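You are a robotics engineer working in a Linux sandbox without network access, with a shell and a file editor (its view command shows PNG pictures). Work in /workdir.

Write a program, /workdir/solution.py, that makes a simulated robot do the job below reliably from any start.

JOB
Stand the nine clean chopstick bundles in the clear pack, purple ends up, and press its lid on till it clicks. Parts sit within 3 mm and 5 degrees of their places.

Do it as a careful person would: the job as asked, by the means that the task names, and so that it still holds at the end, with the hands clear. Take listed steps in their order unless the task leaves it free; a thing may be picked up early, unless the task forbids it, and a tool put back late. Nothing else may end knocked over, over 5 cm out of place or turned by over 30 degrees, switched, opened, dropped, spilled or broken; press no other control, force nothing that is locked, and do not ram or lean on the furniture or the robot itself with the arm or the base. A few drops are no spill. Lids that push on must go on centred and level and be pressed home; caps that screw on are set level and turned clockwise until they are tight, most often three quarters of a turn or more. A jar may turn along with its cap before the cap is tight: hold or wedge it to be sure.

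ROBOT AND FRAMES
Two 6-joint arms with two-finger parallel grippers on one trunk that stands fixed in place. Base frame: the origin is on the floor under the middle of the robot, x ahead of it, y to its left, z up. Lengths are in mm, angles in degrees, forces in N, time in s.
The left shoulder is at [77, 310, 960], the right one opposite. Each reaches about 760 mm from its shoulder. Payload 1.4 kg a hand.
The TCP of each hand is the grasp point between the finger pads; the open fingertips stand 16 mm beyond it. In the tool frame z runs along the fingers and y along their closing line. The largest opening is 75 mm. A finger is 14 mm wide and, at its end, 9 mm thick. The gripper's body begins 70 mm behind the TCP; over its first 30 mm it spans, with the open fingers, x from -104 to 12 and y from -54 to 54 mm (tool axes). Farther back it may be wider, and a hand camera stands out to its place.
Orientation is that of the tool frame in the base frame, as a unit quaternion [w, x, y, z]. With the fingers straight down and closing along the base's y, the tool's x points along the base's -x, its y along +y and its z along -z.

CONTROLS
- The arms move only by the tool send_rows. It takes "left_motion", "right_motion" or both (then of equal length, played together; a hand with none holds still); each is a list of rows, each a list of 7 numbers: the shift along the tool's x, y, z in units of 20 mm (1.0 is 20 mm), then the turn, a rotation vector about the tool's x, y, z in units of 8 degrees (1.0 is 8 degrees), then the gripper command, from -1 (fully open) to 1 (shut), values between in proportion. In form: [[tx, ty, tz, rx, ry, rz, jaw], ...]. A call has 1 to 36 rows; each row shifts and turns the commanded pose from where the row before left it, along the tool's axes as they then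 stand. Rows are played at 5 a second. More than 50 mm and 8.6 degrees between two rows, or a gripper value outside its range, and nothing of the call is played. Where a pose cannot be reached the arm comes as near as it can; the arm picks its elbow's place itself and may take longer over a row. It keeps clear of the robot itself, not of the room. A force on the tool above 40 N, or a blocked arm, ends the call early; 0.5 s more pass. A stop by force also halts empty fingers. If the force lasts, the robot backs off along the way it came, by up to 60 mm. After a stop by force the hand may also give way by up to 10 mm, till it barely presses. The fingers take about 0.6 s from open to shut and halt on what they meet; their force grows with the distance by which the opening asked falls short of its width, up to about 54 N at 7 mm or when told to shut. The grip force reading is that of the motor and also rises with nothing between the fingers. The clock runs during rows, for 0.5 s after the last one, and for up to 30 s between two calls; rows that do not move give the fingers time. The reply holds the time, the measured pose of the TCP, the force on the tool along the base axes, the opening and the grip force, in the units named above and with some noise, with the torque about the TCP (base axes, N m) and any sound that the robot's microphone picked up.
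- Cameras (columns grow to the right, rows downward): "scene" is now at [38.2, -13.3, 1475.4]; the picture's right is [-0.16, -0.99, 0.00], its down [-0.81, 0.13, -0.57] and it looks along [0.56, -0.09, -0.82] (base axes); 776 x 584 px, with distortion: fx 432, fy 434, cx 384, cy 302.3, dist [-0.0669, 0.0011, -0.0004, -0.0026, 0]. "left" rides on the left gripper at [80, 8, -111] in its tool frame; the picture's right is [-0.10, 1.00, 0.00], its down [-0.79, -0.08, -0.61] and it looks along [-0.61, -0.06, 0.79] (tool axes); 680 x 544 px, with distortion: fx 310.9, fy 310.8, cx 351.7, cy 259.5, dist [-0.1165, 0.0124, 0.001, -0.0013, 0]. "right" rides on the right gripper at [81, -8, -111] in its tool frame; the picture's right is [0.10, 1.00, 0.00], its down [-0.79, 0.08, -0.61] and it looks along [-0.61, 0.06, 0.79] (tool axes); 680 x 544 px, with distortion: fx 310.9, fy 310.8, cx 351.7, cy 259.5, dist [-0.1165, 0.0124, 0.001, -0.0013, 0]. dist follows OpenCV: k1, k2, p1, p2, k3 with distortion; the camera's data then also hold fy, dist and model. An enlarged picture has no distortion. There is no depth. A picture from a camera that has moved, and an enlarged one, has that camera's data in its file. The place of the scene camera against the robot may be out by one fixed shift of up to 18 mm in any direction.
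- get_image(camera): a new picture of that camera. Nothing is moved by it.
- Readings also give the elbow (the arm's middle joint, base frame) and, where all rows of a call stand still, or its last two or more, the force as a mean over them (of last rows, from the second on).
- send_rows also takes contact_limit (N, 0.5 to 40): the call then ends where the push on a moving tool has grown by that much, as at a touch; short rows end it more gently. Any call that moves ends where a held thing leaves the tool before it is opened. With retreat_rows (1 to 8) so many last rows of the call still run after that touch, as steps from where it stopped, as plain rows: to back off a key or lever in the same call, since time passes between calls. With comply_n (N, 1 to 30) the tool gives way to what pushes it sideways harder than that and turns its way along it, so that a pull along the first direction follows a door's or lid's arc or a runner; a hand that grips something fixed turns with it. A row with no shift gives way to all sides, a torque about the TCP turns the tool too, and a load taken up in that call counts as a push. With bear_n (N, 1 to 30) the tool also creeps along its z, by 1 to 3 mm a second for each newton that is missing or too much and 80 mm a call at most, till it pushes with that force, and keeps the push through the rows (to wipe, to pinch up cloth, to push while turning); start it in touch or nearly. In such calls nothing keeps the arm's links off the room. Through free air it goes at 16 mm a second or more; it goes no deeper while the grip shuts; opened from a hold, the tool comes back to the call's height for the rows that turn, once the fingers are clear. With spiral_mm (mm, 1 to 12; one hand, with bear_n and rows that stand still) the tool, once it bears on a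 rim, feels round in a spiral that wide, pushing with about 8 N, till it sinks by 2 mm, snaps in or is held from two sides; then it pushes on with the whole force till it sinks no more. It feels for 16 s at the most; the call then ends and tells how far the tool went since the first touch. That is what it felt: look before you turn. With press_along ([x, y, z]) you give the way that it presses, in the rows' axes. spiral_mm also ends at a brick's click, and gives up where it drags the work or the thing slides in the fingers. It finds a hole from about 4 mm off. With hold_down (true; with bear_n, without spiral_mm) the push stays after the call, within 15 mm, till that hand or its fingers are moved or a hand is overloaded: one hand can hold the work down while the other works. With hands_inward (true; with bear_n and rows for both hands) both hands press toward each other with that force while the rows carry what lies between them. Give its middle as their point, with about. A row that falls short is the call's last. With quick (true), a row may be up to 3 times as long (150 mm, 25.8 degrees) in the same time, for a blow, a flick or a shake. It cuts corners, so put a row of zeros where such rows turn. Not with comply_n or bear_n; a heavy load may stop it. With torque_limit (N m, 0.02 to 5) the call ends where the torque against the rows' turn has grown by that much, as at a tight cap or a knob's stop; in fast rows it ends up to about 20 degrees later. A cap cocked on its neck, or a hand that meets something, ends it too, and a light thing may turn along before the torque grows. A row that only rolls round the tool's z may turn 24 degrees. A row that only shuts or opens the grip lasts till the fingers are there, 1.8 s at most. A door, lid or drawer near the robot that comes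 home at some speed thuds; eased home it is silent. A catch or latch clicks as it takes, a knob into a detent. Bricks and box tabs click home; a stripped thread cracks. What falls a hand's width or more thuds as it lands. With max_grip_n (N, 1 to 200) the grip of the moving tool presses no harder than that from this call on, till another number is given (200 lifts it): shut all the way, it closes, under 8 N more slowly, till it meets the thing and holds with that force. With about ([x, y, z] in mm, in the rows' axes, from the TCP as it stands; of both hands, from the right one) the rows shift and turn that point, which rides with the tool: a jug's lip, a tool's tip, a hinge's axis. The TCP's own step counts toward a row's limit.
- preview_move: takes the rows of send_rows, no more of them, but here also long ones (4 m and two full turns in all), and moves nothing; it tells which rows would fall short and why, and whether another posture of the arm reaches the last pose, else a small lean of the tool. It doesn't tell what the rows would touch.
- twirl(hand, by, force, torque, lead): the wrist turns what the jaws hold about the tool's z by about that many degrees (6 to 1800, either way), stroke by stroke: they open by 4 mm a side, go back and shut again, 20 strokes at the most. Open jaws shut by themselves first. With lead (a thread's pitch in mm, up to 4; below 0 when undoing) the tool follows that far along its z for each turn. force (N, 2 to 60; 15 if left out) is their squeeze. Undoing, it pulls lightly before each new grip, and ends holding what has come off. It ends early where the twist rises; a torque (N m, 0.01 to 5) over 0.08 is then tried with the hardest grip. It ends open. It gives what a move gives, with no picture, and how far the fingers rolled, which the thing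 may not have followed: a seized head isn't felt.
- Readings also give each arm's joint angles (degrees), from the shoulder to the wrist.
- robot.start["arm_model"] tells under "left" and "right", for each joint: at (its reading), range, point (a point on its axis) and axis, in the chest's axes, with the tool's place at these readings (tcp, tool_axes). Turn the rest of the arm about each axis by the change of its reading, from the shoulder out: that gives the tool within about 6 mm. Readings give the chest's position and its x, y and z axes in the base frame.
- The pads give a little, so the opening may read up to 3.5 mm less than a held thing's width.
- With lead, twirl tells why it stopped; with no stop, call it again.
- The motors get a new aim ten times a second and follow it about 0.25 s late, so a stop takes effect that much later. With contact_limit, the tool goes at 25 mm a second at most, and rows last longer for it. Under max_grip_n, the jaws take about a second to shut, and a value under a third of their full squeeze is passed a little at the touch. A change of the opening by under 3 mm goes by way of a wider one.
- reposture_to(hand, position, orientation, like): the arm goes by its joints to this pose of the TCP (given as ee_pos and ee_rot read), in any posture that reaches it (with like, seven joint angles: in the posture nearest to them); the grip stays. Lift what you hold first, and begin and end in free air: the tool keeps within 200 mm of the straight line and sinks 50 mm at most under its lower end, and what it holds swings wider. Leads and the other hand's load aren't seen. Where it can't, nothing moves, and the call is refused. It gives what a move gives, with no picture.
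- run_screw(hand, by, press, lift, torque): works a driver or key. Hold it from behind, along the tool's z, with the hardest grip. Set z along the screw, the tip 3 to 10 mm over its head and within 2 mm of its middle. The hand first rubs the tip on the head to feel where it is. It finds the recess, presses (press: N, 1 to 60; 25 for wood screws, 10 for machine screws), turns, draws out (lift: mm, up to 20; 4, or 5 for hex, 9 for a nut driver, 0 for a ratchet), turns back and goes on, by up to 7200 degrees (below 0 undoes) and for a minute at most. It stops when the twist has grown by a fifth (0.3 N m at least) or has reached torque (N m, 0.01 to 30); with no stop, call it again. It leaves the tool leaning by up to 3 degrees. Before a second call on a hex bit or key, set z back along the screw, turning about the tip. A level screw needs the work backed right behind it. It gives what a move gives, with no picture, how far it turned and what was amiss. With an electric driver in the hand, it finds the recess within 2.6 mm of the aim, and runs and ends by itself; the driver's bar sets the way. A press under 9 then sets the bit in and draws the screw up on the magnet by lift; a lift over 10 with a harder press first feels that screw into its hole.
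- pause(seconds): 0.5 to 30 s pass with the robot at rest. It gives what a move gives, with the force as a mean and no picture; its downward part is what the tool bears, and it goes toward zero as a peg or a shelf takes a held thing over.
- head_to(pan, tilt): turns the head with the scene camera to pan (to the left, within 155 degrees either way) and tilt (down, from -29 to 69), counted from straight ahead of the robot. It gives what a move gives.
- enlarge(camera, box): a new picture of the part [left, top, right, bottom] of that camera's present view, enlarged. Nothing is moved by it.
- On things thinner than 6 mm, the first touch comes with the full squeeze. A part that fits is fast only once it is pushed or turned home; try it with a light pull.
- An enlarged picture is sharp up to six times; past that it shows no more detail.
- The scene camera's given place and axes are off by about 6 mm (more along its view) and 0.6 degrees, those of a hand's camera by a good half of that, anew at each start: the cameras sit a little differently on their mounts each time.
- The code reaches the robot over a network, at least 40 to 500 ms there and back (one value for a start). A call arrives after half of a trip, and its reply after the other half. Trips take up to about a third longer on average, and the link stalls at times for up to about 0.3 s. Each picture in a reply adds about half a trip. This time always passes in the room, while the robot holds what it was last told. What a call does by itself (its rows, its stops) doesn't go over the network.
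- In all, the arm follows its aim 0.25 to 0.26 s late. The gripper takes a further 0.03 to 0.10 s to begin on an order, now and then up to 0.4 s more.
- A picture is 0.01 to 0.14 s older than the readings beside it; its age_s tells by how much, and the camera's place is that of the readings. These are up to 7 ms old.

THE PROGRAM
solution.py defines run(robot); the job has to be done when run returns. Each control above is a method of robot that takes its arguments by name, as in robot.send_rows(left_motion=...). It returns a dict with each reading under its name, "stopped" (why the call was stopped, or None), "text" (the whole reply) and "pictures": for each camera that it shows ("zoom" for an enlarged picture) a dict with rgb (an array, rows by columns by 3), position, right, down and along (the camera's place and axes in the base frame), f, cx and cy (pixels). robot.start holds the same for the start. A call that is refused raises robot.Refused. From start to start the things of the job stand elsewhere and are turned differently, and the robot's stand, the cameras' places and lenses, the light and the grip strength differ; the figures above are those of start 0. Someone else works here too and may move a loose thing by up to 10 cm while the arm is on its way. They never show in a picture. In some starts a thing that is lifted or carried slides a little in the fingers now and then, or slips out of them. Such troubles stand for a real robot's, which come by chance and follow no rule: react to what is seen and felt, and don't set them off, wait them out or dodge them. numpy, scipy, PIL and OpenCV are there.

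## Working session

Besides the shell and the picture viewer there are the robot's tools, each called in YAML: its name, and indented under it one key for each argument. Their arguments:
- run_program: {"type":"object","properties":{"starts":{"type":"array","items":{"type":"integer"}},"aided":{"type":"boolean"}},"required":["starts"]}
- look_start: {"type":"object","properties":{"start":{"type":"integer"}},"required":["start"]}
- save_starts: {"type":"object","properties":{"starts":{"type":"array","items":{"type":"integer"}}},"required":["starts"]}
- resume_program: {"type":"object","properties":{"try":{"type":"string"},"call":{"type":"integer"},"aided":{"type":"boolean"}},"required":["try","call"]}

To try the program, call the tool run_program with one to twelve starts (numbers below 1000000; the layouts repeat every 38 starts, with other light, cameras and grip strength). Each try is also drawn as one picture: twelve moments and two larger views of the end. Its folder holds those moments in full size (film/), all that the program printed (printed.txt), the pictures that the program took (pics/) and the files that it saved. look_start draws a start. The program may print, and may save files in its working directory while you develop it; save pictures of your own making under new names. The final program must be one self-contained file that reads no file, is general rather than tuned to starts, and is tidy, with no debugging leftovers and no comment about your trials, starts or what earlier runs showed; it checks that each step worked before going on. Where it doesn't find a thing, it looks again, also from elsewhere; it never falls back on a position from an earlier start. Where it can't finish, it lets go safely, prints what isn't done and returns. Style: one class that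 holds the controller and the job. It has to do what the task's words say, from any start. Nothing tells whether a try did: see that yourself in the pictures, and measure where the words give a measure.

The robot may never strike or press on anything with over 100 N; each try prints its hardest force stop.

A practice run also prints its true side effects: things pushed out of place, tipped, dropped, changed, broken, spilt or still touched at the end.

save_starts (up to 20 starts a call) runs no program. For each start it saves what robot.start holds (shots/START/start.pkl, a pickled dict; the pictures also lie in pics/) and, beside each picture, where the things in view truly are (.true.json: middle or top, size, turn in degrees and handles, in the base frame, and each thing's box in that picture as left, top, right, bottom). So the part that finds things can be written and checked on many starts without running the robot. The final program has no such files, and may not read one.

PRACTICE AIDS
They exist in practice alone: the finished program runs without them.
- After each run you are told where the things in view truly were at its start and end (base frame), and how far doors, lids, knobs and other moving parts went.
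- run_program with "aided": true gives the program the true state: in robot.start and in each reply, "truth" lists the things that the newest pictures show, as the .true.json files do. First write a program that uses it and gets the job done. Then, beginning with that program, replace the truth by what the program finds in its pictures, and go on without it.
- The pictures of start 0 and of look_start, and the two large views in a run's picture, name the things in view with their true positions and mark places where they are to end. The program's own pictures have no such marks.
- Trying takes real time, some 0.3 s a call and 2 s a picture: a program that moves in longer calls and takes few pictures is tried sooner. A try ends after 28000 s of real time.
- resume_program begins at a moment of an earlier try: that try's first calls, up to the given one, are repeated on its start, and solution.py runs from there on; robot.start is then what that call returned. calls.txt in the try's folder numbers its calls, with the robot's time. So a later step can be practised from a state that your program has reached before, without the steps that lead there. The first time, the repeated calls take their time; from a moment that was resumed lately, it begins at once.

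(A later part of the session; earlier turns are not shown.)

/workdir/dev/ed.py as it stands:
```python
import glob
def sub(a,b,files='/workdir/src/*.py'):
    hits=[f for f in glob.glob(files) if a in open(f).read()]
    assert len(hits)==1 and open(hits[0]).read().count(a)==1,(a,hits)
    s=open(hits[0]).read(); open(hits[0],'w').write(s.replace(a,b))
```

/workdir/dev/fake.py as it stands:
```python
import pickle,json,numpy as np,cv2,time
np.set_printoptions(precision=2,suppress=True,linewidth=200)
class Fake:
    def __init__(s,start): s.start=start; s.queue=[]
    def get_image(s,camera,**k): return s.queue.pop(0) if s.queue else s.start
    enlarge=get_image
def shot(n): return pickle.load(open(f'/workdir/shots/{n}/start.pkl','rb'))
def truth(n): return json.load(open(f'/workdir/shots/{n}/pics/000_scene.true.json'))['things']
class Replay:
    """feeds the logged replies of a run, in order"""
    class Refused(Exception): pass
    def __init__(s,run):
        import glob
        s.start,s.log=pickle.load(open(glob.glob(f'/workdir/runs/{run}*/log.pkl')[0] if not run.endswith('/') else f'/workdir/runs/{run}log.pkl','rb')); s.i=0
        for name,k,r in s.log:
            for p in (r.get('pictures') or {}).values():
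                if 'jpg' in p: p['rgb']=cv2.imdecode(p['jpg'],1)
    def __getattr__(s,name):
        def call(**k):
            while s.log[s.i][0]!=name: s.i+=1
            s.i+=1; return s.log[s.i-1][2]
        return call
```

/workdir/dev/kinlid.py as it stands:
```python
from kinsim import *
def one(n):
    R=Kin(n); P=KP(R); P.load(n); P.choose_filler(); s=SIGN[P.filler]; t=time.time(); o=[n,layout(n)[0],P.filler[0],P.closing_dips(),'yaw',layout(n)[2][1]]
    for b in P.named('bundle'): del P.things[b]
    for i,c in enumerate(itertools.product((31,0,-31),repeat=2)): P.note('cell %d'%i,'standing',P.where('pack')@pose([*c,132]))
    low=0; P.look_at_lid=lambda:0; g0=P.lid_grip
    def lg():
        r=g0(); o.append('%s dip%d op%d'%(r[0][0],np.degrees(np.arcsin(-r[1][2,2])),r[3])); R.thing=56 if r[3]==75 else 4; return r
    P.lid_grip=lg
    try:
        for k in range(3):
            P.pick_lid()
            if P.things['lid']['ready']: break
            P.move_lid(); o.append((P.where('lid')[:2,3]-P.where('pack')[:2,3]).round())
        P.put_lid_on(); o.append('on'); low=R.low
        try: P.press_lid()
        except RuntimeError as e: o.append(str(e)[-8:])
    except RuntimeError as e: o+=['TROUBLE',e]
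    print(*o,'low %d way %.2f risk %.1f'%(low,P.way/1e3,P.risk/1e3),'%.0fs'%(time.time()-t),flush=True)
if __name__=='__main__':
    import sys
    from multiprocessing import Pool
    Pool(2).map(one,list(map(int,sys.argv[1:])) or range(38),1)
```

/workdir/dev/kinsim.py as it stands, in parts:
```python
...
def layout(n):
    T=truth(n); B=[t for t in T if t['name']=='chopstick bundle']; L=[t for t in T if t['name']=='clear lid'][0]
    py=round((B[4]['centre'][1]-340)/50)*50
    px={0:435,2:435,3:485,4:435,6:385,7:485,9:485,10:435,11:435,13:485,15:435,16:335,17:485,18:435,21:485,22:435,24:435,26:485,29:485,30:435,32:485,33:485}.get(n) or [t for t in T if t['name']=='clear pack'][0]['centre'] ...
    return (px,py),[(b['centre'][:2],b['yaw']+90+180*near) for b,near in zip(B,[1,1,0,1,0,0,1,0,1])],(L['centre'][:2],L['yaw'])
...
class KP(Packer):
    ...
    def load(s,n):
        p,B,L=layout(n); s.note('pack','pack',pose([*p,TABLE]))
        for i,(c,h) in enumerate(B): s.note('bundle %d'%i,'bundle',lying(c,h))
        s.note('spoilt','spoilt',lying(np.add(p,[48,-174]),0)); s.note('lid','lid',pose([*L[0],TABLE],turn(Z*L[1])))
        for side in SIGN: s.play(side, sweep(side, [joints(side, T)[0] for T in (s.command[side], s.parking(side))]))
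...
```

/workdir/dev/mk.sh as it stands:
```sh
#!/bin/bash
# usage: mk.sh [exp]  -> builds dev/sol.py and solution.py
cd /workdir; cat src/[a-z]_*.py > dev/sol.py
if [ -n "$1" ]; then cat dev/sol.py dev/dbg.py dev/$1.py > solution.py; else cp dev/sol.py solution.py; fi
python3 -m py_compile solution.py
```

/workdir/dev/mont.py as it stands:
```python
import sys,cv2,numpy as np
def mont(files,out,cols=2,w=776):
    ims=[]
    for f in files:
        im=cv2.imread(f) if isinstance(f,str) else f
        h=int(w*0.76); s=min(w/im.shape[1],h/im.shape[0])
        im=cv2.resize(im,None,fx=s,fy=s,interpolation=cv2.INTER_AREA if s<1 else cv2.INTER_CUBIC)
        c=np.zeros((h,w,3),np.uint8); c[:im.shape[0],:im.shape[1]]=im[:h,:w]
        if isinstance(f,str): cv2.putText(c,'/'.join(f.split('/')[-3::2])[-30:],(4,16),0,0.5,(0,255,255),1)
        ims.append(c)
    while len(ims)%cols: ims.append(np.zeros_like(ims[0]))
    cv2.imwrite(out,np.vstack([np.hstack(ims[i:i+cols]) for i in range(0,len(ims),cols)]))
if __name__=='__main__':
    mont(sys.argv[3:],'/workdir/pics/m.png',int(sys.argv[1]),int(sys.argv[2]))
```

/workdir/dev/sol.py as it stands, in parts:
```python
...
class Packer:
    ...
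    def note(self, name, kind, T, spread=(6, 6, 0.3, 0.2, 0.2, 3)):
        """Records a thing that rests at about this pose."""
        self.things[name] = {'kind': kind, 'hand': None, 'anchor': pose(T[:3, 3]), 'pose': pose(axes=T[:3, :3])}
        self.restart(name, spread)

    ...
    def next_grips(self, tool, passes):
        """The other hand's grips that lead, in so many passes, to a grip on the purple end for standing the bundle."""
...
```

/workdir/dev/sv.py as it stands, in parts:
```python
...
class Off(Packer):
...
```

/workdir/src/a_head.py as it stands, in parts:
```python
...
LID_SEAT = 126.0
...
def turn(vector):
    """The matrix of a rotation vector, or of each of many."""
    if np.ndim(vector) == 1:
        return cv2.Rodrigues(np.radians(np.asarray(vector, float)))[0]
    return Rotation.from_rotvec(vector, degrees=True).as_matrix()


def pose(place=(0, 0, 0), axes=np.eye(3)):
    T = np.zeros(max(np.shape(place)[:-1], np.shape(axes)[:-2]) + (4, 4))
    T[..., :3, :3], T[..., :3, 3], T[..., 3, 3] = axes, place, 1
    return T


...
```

```bash
cd /workdir/dev; export OMP_NUM_THREADS=1 OPENBLAS_NUM_THREADS=1; python3 - <<'E'
s=open('kinsim.py').read()
s=s.replace("        p,B,L=layout(n); s.note('pack'","        p,B,L=layout(n); import os; k=float(os.environ.get('OFF',0)); o=np.array([k if p[0]>400 else -k,(0.8*k)*(-1)**(n//2)]); p=tuple(np.add(p,o)); B=[(np.add(c,o),h) for c,h in B]; L=(np.add(L[0],o),L[1]); s.note('pack'")
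open('kinsim.py','w').write(s)
E
time OFF=14 timeout 560 python3 kinlid.py
```

```text
1 (385.0, -150) l [2, 8, 15] yaw 98.0 l dip7 op36 on not home low 2 way 0.67 risk 2.8 2s
0 (435, -50) l [2, 8, 15] yaw -27.0 l dip15 op66 on not home low 4 way 0.65 risk 2.8 3s
2 (435, 0) l [2, 8, 15] yaw 86.0 l dip15 op46 on not home low 4 way 0.65 risk 2.8 2s
3 (485, 0) l [2, 8] yaw -98.0 l dip1 op56 on not home low 4 way 0.65 risk 3.1 2s
4 (435, 50) r [2, 8, 15] yaw 16.0 r dip7 op66 on not home low 4 way 0.68 risk 3.1 3s
6 (385, 50) r [2, 8, 15, 25] yaw -58.0 r dip7 op66 on not home low 4 way 0.67 risk 2.7 2s
5 (435.0, -100) l [2, 8, 15] yaw 83.0 r dip7 op46 [ 76. 150.] l dip15 op36 on not home low 3 way 1.52 risk 5.3 8s
7 (485, 50) r [2, 8] yaw 178.0 r dip1 op75 [  44. -270.] r dip7 op36 on not home low 4 way 1.08 risk 3.8 5s
8 (335.0, -100) l [2, 8, 15, 25, 35] yaw -101.0 l dip24 op36 on not home low 1 way 0.66 risk 2.7 4s
9 (485, 50) r [2, 8] yaw 4.0 r dip1 op66 on not home low 4 way 0.67 risk 3.4 3s
11 (435, -50) l [2, 8, 15] yaw 164.0 l dip7 op66 on not home low 4 way 0.68 risk 3.0 2s
10 (435, -50) l [2, 8, 15] yaw 26.0 l dip15 op75 [ 76. 150.] l dip15 op36 on not home low 4 way 0.94 risk 2.9 5s
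12 (385.0, -150) l [2, 8, 15] yaw -98.0 l dip1 op56 on not home low 3 way 0.68 risk 2.8 3s
13 (485, -100) l [2, 8] yaw -89.0 l dip1 op56 on not home low 4 way 0.64 risk 3.1 2s
14 (435.0, -150) l [2, 8] yaw -66.0 l dip1 op46 on not home low 3 way 0.69 risk 2.9 3s
16 (335, -50) l [2, 8, 15, 25, 35] yaw -89.0 l dip15 op36 on not home low 4 way 0.66 risk 2.7 2s
15 (435, -100) l [2, 8, 15] yaw 19.0 r dip35 op56 [ 76. 150.] l dip15 op36 on not home low 4 way 1.21 risk 3.9 7s
18 (435, -100) l [2, 8, 15] yaw 163.0 l dip15 op66 on not home low 4 way 0.64 risk 2.8 4s
19 (385.0, -50) l [2, 8, 15, 25] yaw 118.0 l dip15 op36 on not home low 3 way 0.65 risk 2.7 2s
17 (485, 0) r [2, 8] yaw 133.0 l dip7 op36 [ 44. 150.] r dip7 op36 on not home low 4 way 1.25 risk 4.5 11s
21 (485, -100) l [2, 8] yaw -33.0 l dip1 op46 on not home low 4 way 0.66 risk 3.3 2s
20 (435.0, -100) l [2, 8, 15] yaw 90.0 r dip1 op56 [ 76. 150.] l dip15 op36 on not home low 3 way 1.10 risk 3.7 12s
23 (385.0, 50) r [2, 8, 15, 25] yaw -1.0 r dip15 op75 [172. -90.] r dip15 op66 on not home low 3 way 0.86 risk 2.7 6s
24 (435, -100) l [2, 8, 15] yaw -56.0 l dip1 op36 on not home low 4 way 0.68 risk 2.9 2s
22 (435, -50) l [2, 8, 15] yaw -151.0 r dip15 op46 [ 76. 150.] l dip15 op36 on not home low 4 way 2.15 risk 9.3 18s
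25 (435.0, -150) l [2, 8] yaw -106.0 r dip15 op36 [ 76. 150.] l dip7 op36 on not home low 4 way 1.45 risk 4.5 6s
27 (335.0, -50) l [2, 8, 15, 25, 35] yaw -87.0 l dip15 op36 on not home low 2 way 0.67 risk 2.8 2s
28 (385.0, -150) l [2, 8, 15] yaw -168.0 l dip24 op75 [140.  90.] l dip15 op56 on not home low 4 way 0.81 risk 2.8 6s
26 (485, -100) l [2] yaw -152.0 r dip15 op56 [ 44. 150.] l dip1 op36 on not home low 4 way 2.70 risk 14.4 15s
29 (485, -100) l [2, 8] yaw -104.0 r dip1 op46 [ 44. 150.] l dip7 op36 on not home low 4 way 1.36 risk 5.2 10s
31 (435.0, 0) l [2, 8, 15] yaw 125.0 l dip15 op36 on not home low 2 way 0.67 risk 2.9 2s
30 (435, -100) l [2, 8, 15] yaw -178.0 r dip1 op75 [ 76. 150.] l dip15 op36 on not home low 4 way 1.99 risk 8.3 10s
32 (485, 50) r [2, 8] yaw -97.0 r dip1 op56 on not home low 4 way 0.66 risk 3.2 2s
34 (385.0, -100) l [2, 8, 15, 25] yaw 96.0 l dip15 op36 on not home low 3 way 0.66 risk 2.8 3s
35 (385.0, 0) l [2, 8, 15, 25, 35] yaw -100.0 l dip15 op46 on not home low 2 way 0.67 risk 2.8 5s
33 (485, -150) l [2] yaw -110.0 r dip15 op36 [ 44. 150.] l dip1 op36 on not home low 3 way 1.39 risk 5.0 10s
37 (385.0, 50) r [2, 8, 15, 25] yaw 14.0 r dip15 op56 on not home low 2 way 0.68 risk 2.8 3s
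36 (435.0, -100) l [2, 8, 15] yaw 15.0 r dip35 op46 [ 76. 150.] l dip15 op36 on not home low 3 way 1.43 risk 4.5 9s
real	1m46.191s
user	2m29.420s
sys	0m0.562s
```

```bash
cd /workdir/dev; export OMP_NUM_THREADS=1 OPENBLAS_NUM_THREADS=1; python3 - <<'E'
from ed import sub
sub('''            for place in ((LID_SEAT - 15, 0), (280, 0), (280, 125)))]
''','''            for place in ((LID_SEAT - 15, 0), (280, 0), (280, 125)))] or [2]
''')
E
cd ..; dev/mk.sh exp_h; cd dev; time OFF=14 timeout 570 python3 kinsim.py 33 26 7 3 17 8 27 34 20 25
```

```text
33 (485, -150) left 2 looks 9 l0++ r0+ l0++ l0++ r39+ l0++ r0+ l0++ r40+ low -3 rows 2544 326 73s way 9.0 risk 39.4 []
26 (485, -100) left 2 looks 9 l99++ r0+ r-100+ l0++ r39+ l0++ r0+ l0++ r0+ low 5 rows 2451 320 74s way 9.6 risk 45.4 []
7 (485, 50) right 8 looks 9 r-19++ l40+ l0+ r0++ l0+ r0++ l0+ r0++ l0+ low 5 rows 2479 319 47s way 9.8 risk 45.2 []
3 (485, 0) left 8 looks 9 l0++ r0+ l0++ r0+ l0++ l0++ r0+ r0+ l0++ low 5 rows 2563 326 80s way 9.8 risk 44.0 []
17 (485, 0) right 8 looks 9 r59++ l40+ l39+ r0++ l0+ r0++ l0+ r0++ l0+ low 5 rows 2498 320 50s way 9.6 risk 43.2 []
8 (335.0, -100) left 8 looks 9 l20++ r19+ r0+ r0+ l0++ r0+ l0++ r0+ r0+ low 2 rows 2404 313 76s way 8.3 risk 33.7 []
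27 (335.0, -50) left 8 looks 9 r19+ l0++ r-20+ l0++ r0+ l0++ r0+ l-19++ r-59+ low 3 rows 2505 320 106s way 8.2 risk 33.9 []
TROUBLE the other hand finds no grip
20 (435.0, -100) left 8 looks 9 l-20++ l0++ l-39 low 4 rows 772 95 12s way 1.5 risk 5.8 []
34 (385.0, -100) left 8 looks 9 r-39+ l0++ r-19+ l0++ r100+++ r0+ l0++ r0+ r-100+ low 3 rows 2600 327 89s way 8.8 risk 37.2 []
25 (435.0, -150) left 5 looks 9 r-79+ r0+ r40+ r0+ r0+ l0++ r0+ l0++ r40+ low 4 rows 2327 307 88s way 9.4 risk 40.8 []
real	6m18.419s
user	10m50.469s
sys	0m11.897s
```

```bash
cd /workdir/dev; export OMP_NUM_THREADS=1 OPENBLAS_NUM_THREADS=1; cat > ng.py <<'E'
from sv import *
P=Off(); P.tilt=8; P.filler='left'
t=time.time()
for way in (1,-1):
  for tilt in (0,10,20,28,36,44):
    row=[]
    for along in range(-100,101,20):
        tool=pose(Z*along)@pose(X * 8, np.c_[way * Z, way * Y, -X] @ turn(Y * -tilt))
        row.append('%d/%2d/%2d'%tuple(len(list(itertools.islice(P.next_grips(tool,k),3 if k==3 else 99))) for k in (1,2,3)))
    print(way,tilt,*row,sep='  ')
print(time.time()-t)
E
python3 ng.py
```

```text
1  0  2/14/ 3  2/ 8/ 3  2/ 5/ 3  2/ 3/ 3  2/ 1/ 1  2/ 2/ 2  2/ 5/ 3  2/ 9/ 3  0/10/ 3  0/15/ 3  0/20/ 3
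1  10  2/12/ 3  2/ 6/ 3  2/ 5/ 3  2/ 3/ 3  2/ 2/ 2  2/ 4/ 3  2/ 6/ 3  2/10/ 3  0/12/ 3  0/15/ 3  0/20/ 3
1  20  2/12/ 3  2/ 6/ 3  2/ 5/ 3  2/ 3/ 3  2/ 1/ 1  0/ 5/ 3  0/ 8/ 3  0/ 9/ 3  0/15/ 3  0/19/ 3  0/23/ 3
1  28  2/ 4/ 3  2/ 2/ 3  2/ 1/ 3  0/ 1/ 2  0/ 3/ 3  0/ 7/ 3  0/ 8/ 3  0/13/ 3  0/19/ 3  0/19/ 3  0/26/ 3
1  36  2/ 3/ 3  2/ 2/ 3  0/ 1/ 3  0/ 1/ 2  0/ 3/ 3  0/ 7/ 3  0/ 8/ 3  0/13/ 3  0/19/ 3  0/21/ 3  0/28/ 3
1  44  2/ 2/ 1  0/ 1/ 2  0/ 1/ 3  0/ 1/ 2  0/ 3/ 3  0/ 7/ 3  0/10/ 3  0/13/ 3  0/21/ 3  0/23/ 3  0/28/ 3
-1  0  2/ 7/ 3  2/ 3/ 3  2/ 0/ 1  2/ 0/ 1  2/ 4/ 3  2/ 7/ 3  0/10/ 3  0/16/ 3  0/19/ 3  0/21/ 3  0/26/ 3
-1  10  2/ 8/ 3  2/ 4/ 3  2/ 1/ 2  2/ 0/ 1  2/ 4/ 3  2/ 7/ 3  2/10/ 3  0/14/ 3  0/19/ 3  0/21/ 3  0/24/ 3
-1  20  2/ 7/ 3  2/ 6/ 3  2/ 3/ 3  2/ 0/ 1  2/ 4/ 3  2/ 7/ 3  2/ 8/ 3  0/14/ 3  0/19/ 3  0/19/ 3  0/24/ 3
-1  28  2/11/ 3  2/ 6/ 3  2/ 5/ 3  2/ 2/ 3  2/ 2/ 2  2/ 3/ 3  2/ 4/ 3  2/ 6/ 3  0/ 7/ 3  0/ 9/ 3  0/12/ 3
-1  36  2/11/ 3  2/ 6/ 3  2/ 5/ 3  2/ 2/ 3  2/ 2/ 2  2/ 3/ 3  2/ 4/ 3  2/ 4/ 2  0/ 3/ 2  0/ 5/ 3  0/ 8/ 3
-1  44  2/11/ 3  2/ 6/ 3  2/ 5/ 3  2/ 2/ 3  2/ 2/ 2  2/ 2/ 2  2/ 2/ 1  2/ 2/ 1  0/ 2/ 2  0/ 1/ 2  0/ 5/ 3
39.623814821243286
```

```bash
cd /workdir/dev; export OMP_NUM_THREADS=1 OPENBLAS_NUM_THREADS=1; python3 - <<'E'
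from ed import sub
sub("for along in (0, -30, 25, -60, -90) for end","for along in (0, -30, 25, -60, -90, 42, -104) for end")
E
cd ..; dev/mk.sh exp_h; cd dev; sed -i 's/for tilt in (0,10,20,28,36,44)/for tilt in (0,10,20,36)/; s/3 if k==3 else 99/1 if k==3 else 9/' ng.py; python3 ng.py;  OFF=14 timeout 400 python3 kinsim.py 20 34
```

```text
1  0  2/ 9/ 1  2/ 9/ 1  2/ 8/ 1  2/ 4/ 1  2/ 2/ 1  2/ 6/ 1  2/ 9/ 1  2/ 9/ 1  0/ 9/ 1  0/ 9/ 1  0/ 9/ 1
1  10  2/ 9/ 1  2/ 9/ 1  2/ 6/ 1  2/ 5/ 1  2/ 4/ 1  2/ 8/ 1  2/ 9/ 1  2/ 9/ 1  0/ 9/ 1  0/ 9/ 1  0/ 9/ 1
1  20  2/ 9/ 1  2/ 9/ 1  2/ 6/ 1  2/ 5/ 1  2/ 6/ 1  0/ 9/ 1  0/ 9/ 1  0/ 9/ 1  0/ 9/ 1  0/ 9/ 1  0/ 9/ 1
1  36  2/ 3/ 1  2/ 2/ 1  0/ 2/ 1  0/ 5/ 1  0/ 7/ 1  0/ 9/ 1  0/ 9/ 1  0/ 9/ 1  0/ 9/ 1  0/ 9/ 1  0/ 9/ 1
-1  0  2/ 8/ 1  2/ 4/ 1  2/ 1/ 1  2/ 4/ 1  2/ 8/ 1  2/ 9/ 1  0/ 9/ 1  0/ 9/ 1  0/ 9/ 1  0/ 9/ 1  0/ 9/ 1
-1  10  2/ 9/ 1  2/ 5/ 1  2/ 2/ 1  2/ 5/ 1  2/ 8/ 1  2/ 9/ 1  2/ 9/ 1  0/ 9/ 1  0/ 9/ 1  0/ 9/ 1  0/ 9/ 1
-1  20  2/ 9/ 1  2/ 7/ 1  2/ 4/ 1  2/ 5/ 1  2/ 8/ 1  2/ 9/ 1  2/ 9/ 1  0/ 9/ 1  0/ 9/ 1  0/ 9/ 1  0/ 9/ 1
-1  36  2/ 9/ 1  2/ 9/ 1  2/ 6/ 1  2/ 5/ 1  2/ 4/ 1  2/ 5/ 1  2/ 4/ 1  2/ 4/ 1  0/ 5/ 1  0/ 9/ 1  0/ 9/ 1
20.007394313812256
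20 (435.0, -100) left 8 looks 9 l-20++ l0++ l-40++ r40+ l0++ r0+ l0++ r0+ r0+ low 4 rows 2554 326 76s way 8.0 risk 33.9 []
34 (385.0, -100) left 8 looks 9 r-39+ l0++ r-19+ l0++ r100+++ r0+ l0++ r0+ r-100+ low 3 rows 2582 327 92s way 8.1 risk 33.6 []
```

```bash
cd /workdir/dev; ls ../runs/031_start158/pics | tail -4; du -sh ../runs; df -h /workdir | tail -1; cat > ends.py <<'E'
import sys,glob,cv2
from mont import mont
ims=[]
for d in sorted(glob.glob('/workdir/runs/%s_*'%sys.argv[1])):
    f=sorted(glob.glob(d+'/pics/*zoom*.png')+glob.glob(d+'/pics/*zoom*.jpg'))
    if not f: continue
    im=cv2.imread(f[-1]); cv2.putText(im,d.split('start')[-1]+' '+f[-1].split('/')[-1][:4],(8,40),0,1.3,(0,255,255),3); ims.append(im)
mont(ims,'/workdir/pics/m.png',4,470)
E
python3 ends.py 031
```

```text
494_zoom.json
494_zoom.png
535_zoom.json
535_zoom.png
4.7G	../runs
/dev/vda        252G  6.4G   75G   8% /
```

View /workdir/pics/m.png

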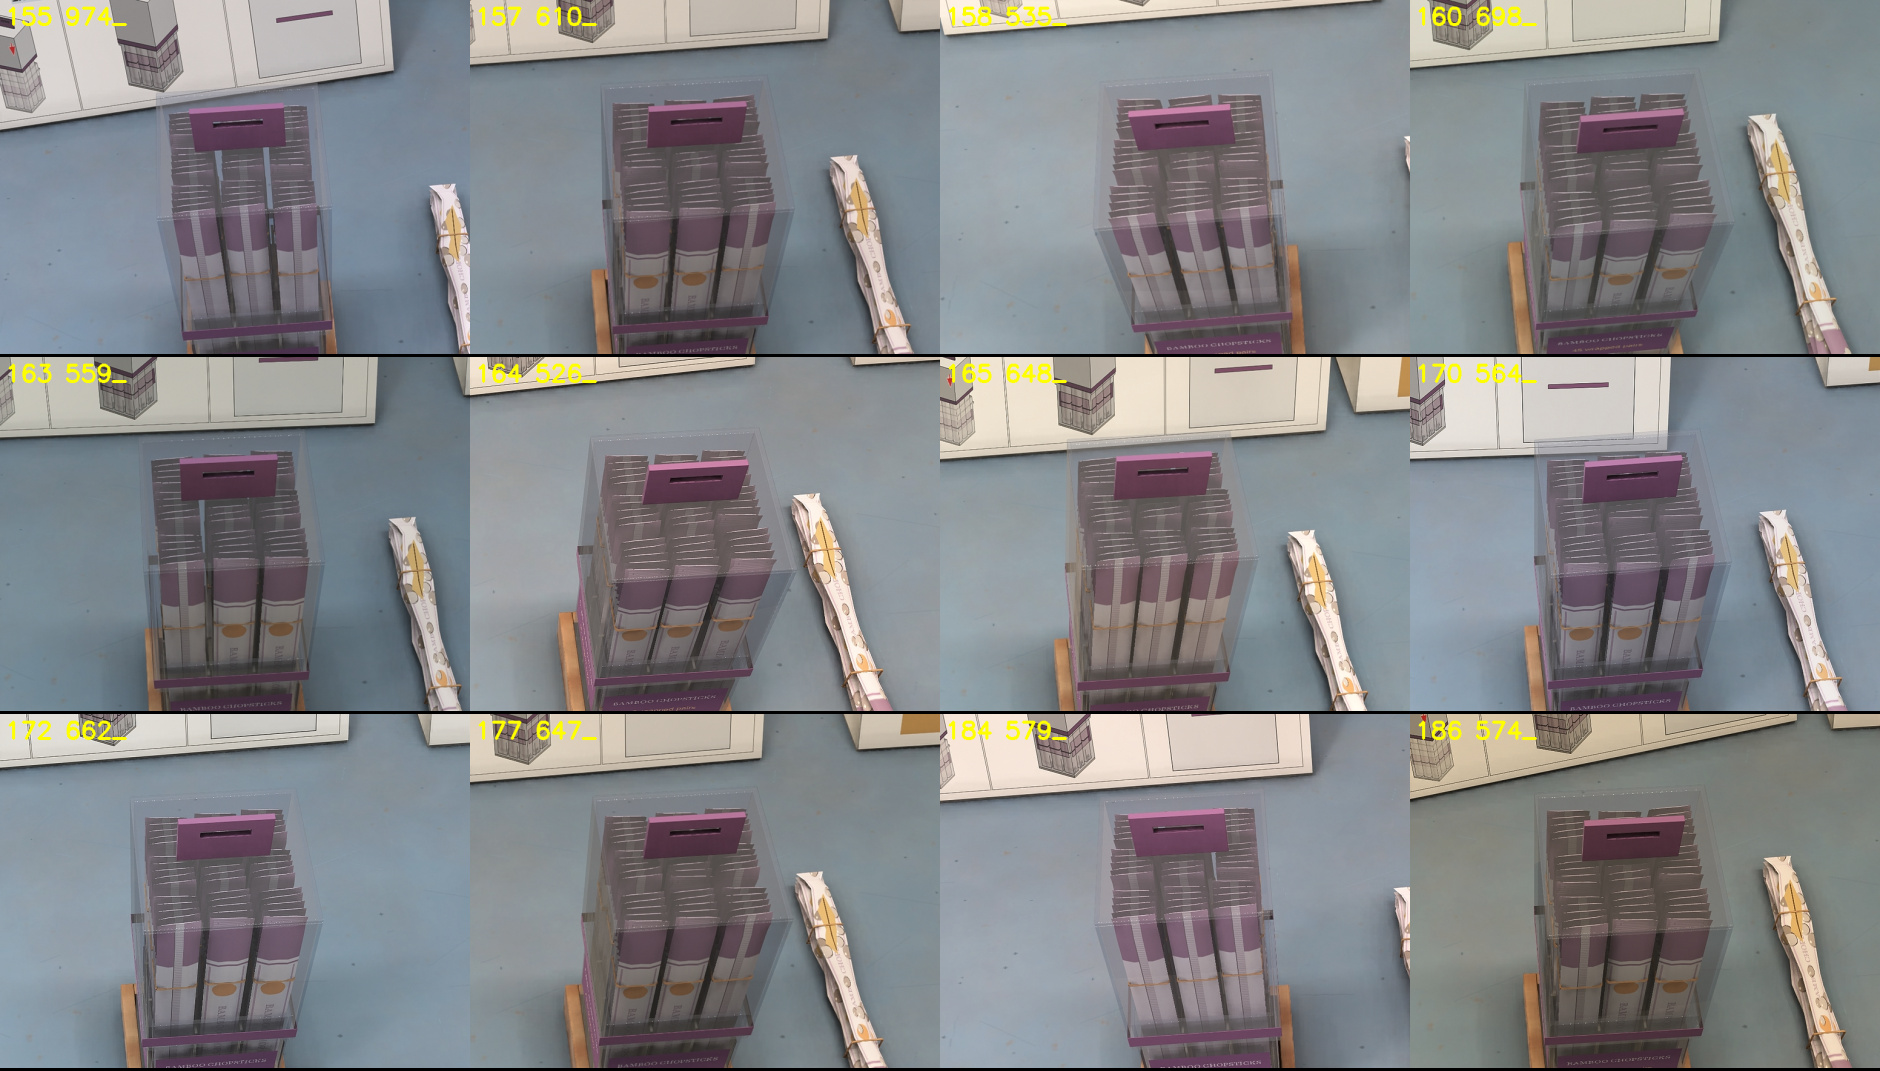

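```bash
cd /workdir/runs/031_start158; head -c 1500 calls.txt; echo; ls | grep -v '^o_'; ls pics | head -12; cat pics/494_zoom.json; cd /workdir; awk 'length>120{print FILENAME": "FNR": "length}' src/*.py; python3 -m pyflakes dev/sol.py 2>&1 | head
```

```text
1 3.9 s send_rows
2 6.4 s send_rows
3 7.7 s head_to
4 7.9 s get_image
5 8.8 s enlarge
6 9.2 s enlarge
7 9.6 s enlarge
8 9.9 s enlarge
9 18.8 s get_image
10 20.7 s send_rows
11 24.4 s send_rows
12 24.7 s get_image
13 30.1 s send_rows
14 30.2 s get_image
15 37.5 s send_rows
16 37.7 s get_image
17 43.0 s send_rows
18 43.1 s get_image
19 52.2 s send_rows
20 53.8 s send_rows
21 58.3 s send_rows
22 58.5 s get_image
23 64.2 s send_rows
24 64.3 s get_image
25 70.3 s send_rows
26 70.4 s get_image
27 76.0 s send_rows
28 76.2 s get_image
29 82.8 s send_rows
30 114.3 s send_rows
31 118.8 s send_rows
32 119.0 s get_image
33 121.3 s send_rows
34 122.2 s send_rows
35 123.7 s send_rows
36 125.1 s send_rows
37 126.6 s send_rows
38 130.0 s send_rows
39 130.2 s enlarge
40 137.9 s send_rows
41 138.1 s get_image
42 141.5 s send_rows
43 143.1 s send_rows
44 144.6 s send_rows
45 145.9 s send_rows
46 149.6 s send_rows
47 155.1 s send_rows
48 155.2 s enlarge
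49 155.5 s get_image
50 159.8 s send_rows
51 161.2 s send_rows
52 162.5 s send_rows
53 163.6 s send_rows
54 164.9 s send_rows
55 166.0 s send_rows
56 167.1 s send_rows
57 168.1 s send_rows
58 169.4 s send_rows
59 170.5 s send_rows
60 173.0 s send_rows
61 175.1 s send_rows
62 177.0 s send_rows
63 178.5 s send_rows
64 179.8 s send_rows
65 185.7 s send_rows
66 185.8 s enlarge
67 190.3 s send_rows
68 194.4 s send_rows
69 194.6 s get_image
70 196.6 s send_rows
71 197.5 s send_rows
72 198.4 s send_rows
73 199.3 s send_rows
74 200.8 s send_rows
75 201.7
calls.txt
film
film.png
log.pkl
notes.txt
pics
printed.txt
snaps.pkl
solution.py
000_left.json
000_left.png
000_right.json
000_right.png
000_scene.json
000_scene.png
005_scene.json
005_scene.png
006_zoom.json
006_zoom.png
007_zoom.json
007_zoom.png
{"position": [35.2, -7.1, 1471.7], "right": [-0.0865, -0.9963, 0.0], "down": [-0.8446, 0.0733, -0.5304], "along": [0.5284, -0.0459, -0.8477], "f": 1571.9, "cx": 670.7, "cy": 402.4, "age_s": 0.109}src/h_lid.py: 159: 123
python3.13: No module named pyflakes
```

```bash
cd /workdir; wc -l src/*.py; cat dev/mk.sh; awk 'length>120{print FILENAME": "FNR}' src/*.py
```

```text
  276 src/a_head.py
  164 src/b_edges.py
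  237 src/c_core.py
  135 src/d_move.py
  209 src/e_survey.py
  212 src/f_pick.py
   97 src/g_fill.py
  203 src/h_lid.py
   66 src/i_work.py
 1599 total
#!/bin/bash
# usage: mk.sh [exp]  -> builds dev/sol.py and solution.py
cd /workdir; cat src/[a-z]_*.py > dev/sol.py
if [ -n "$1" ]; then cat dev/sol.py dev/dbg.py dev/$1.py > solution.py; else cp dev/sol.py solution.py; fi
python3 -m py_compile solution.py
src/h_lid.py: 159
```

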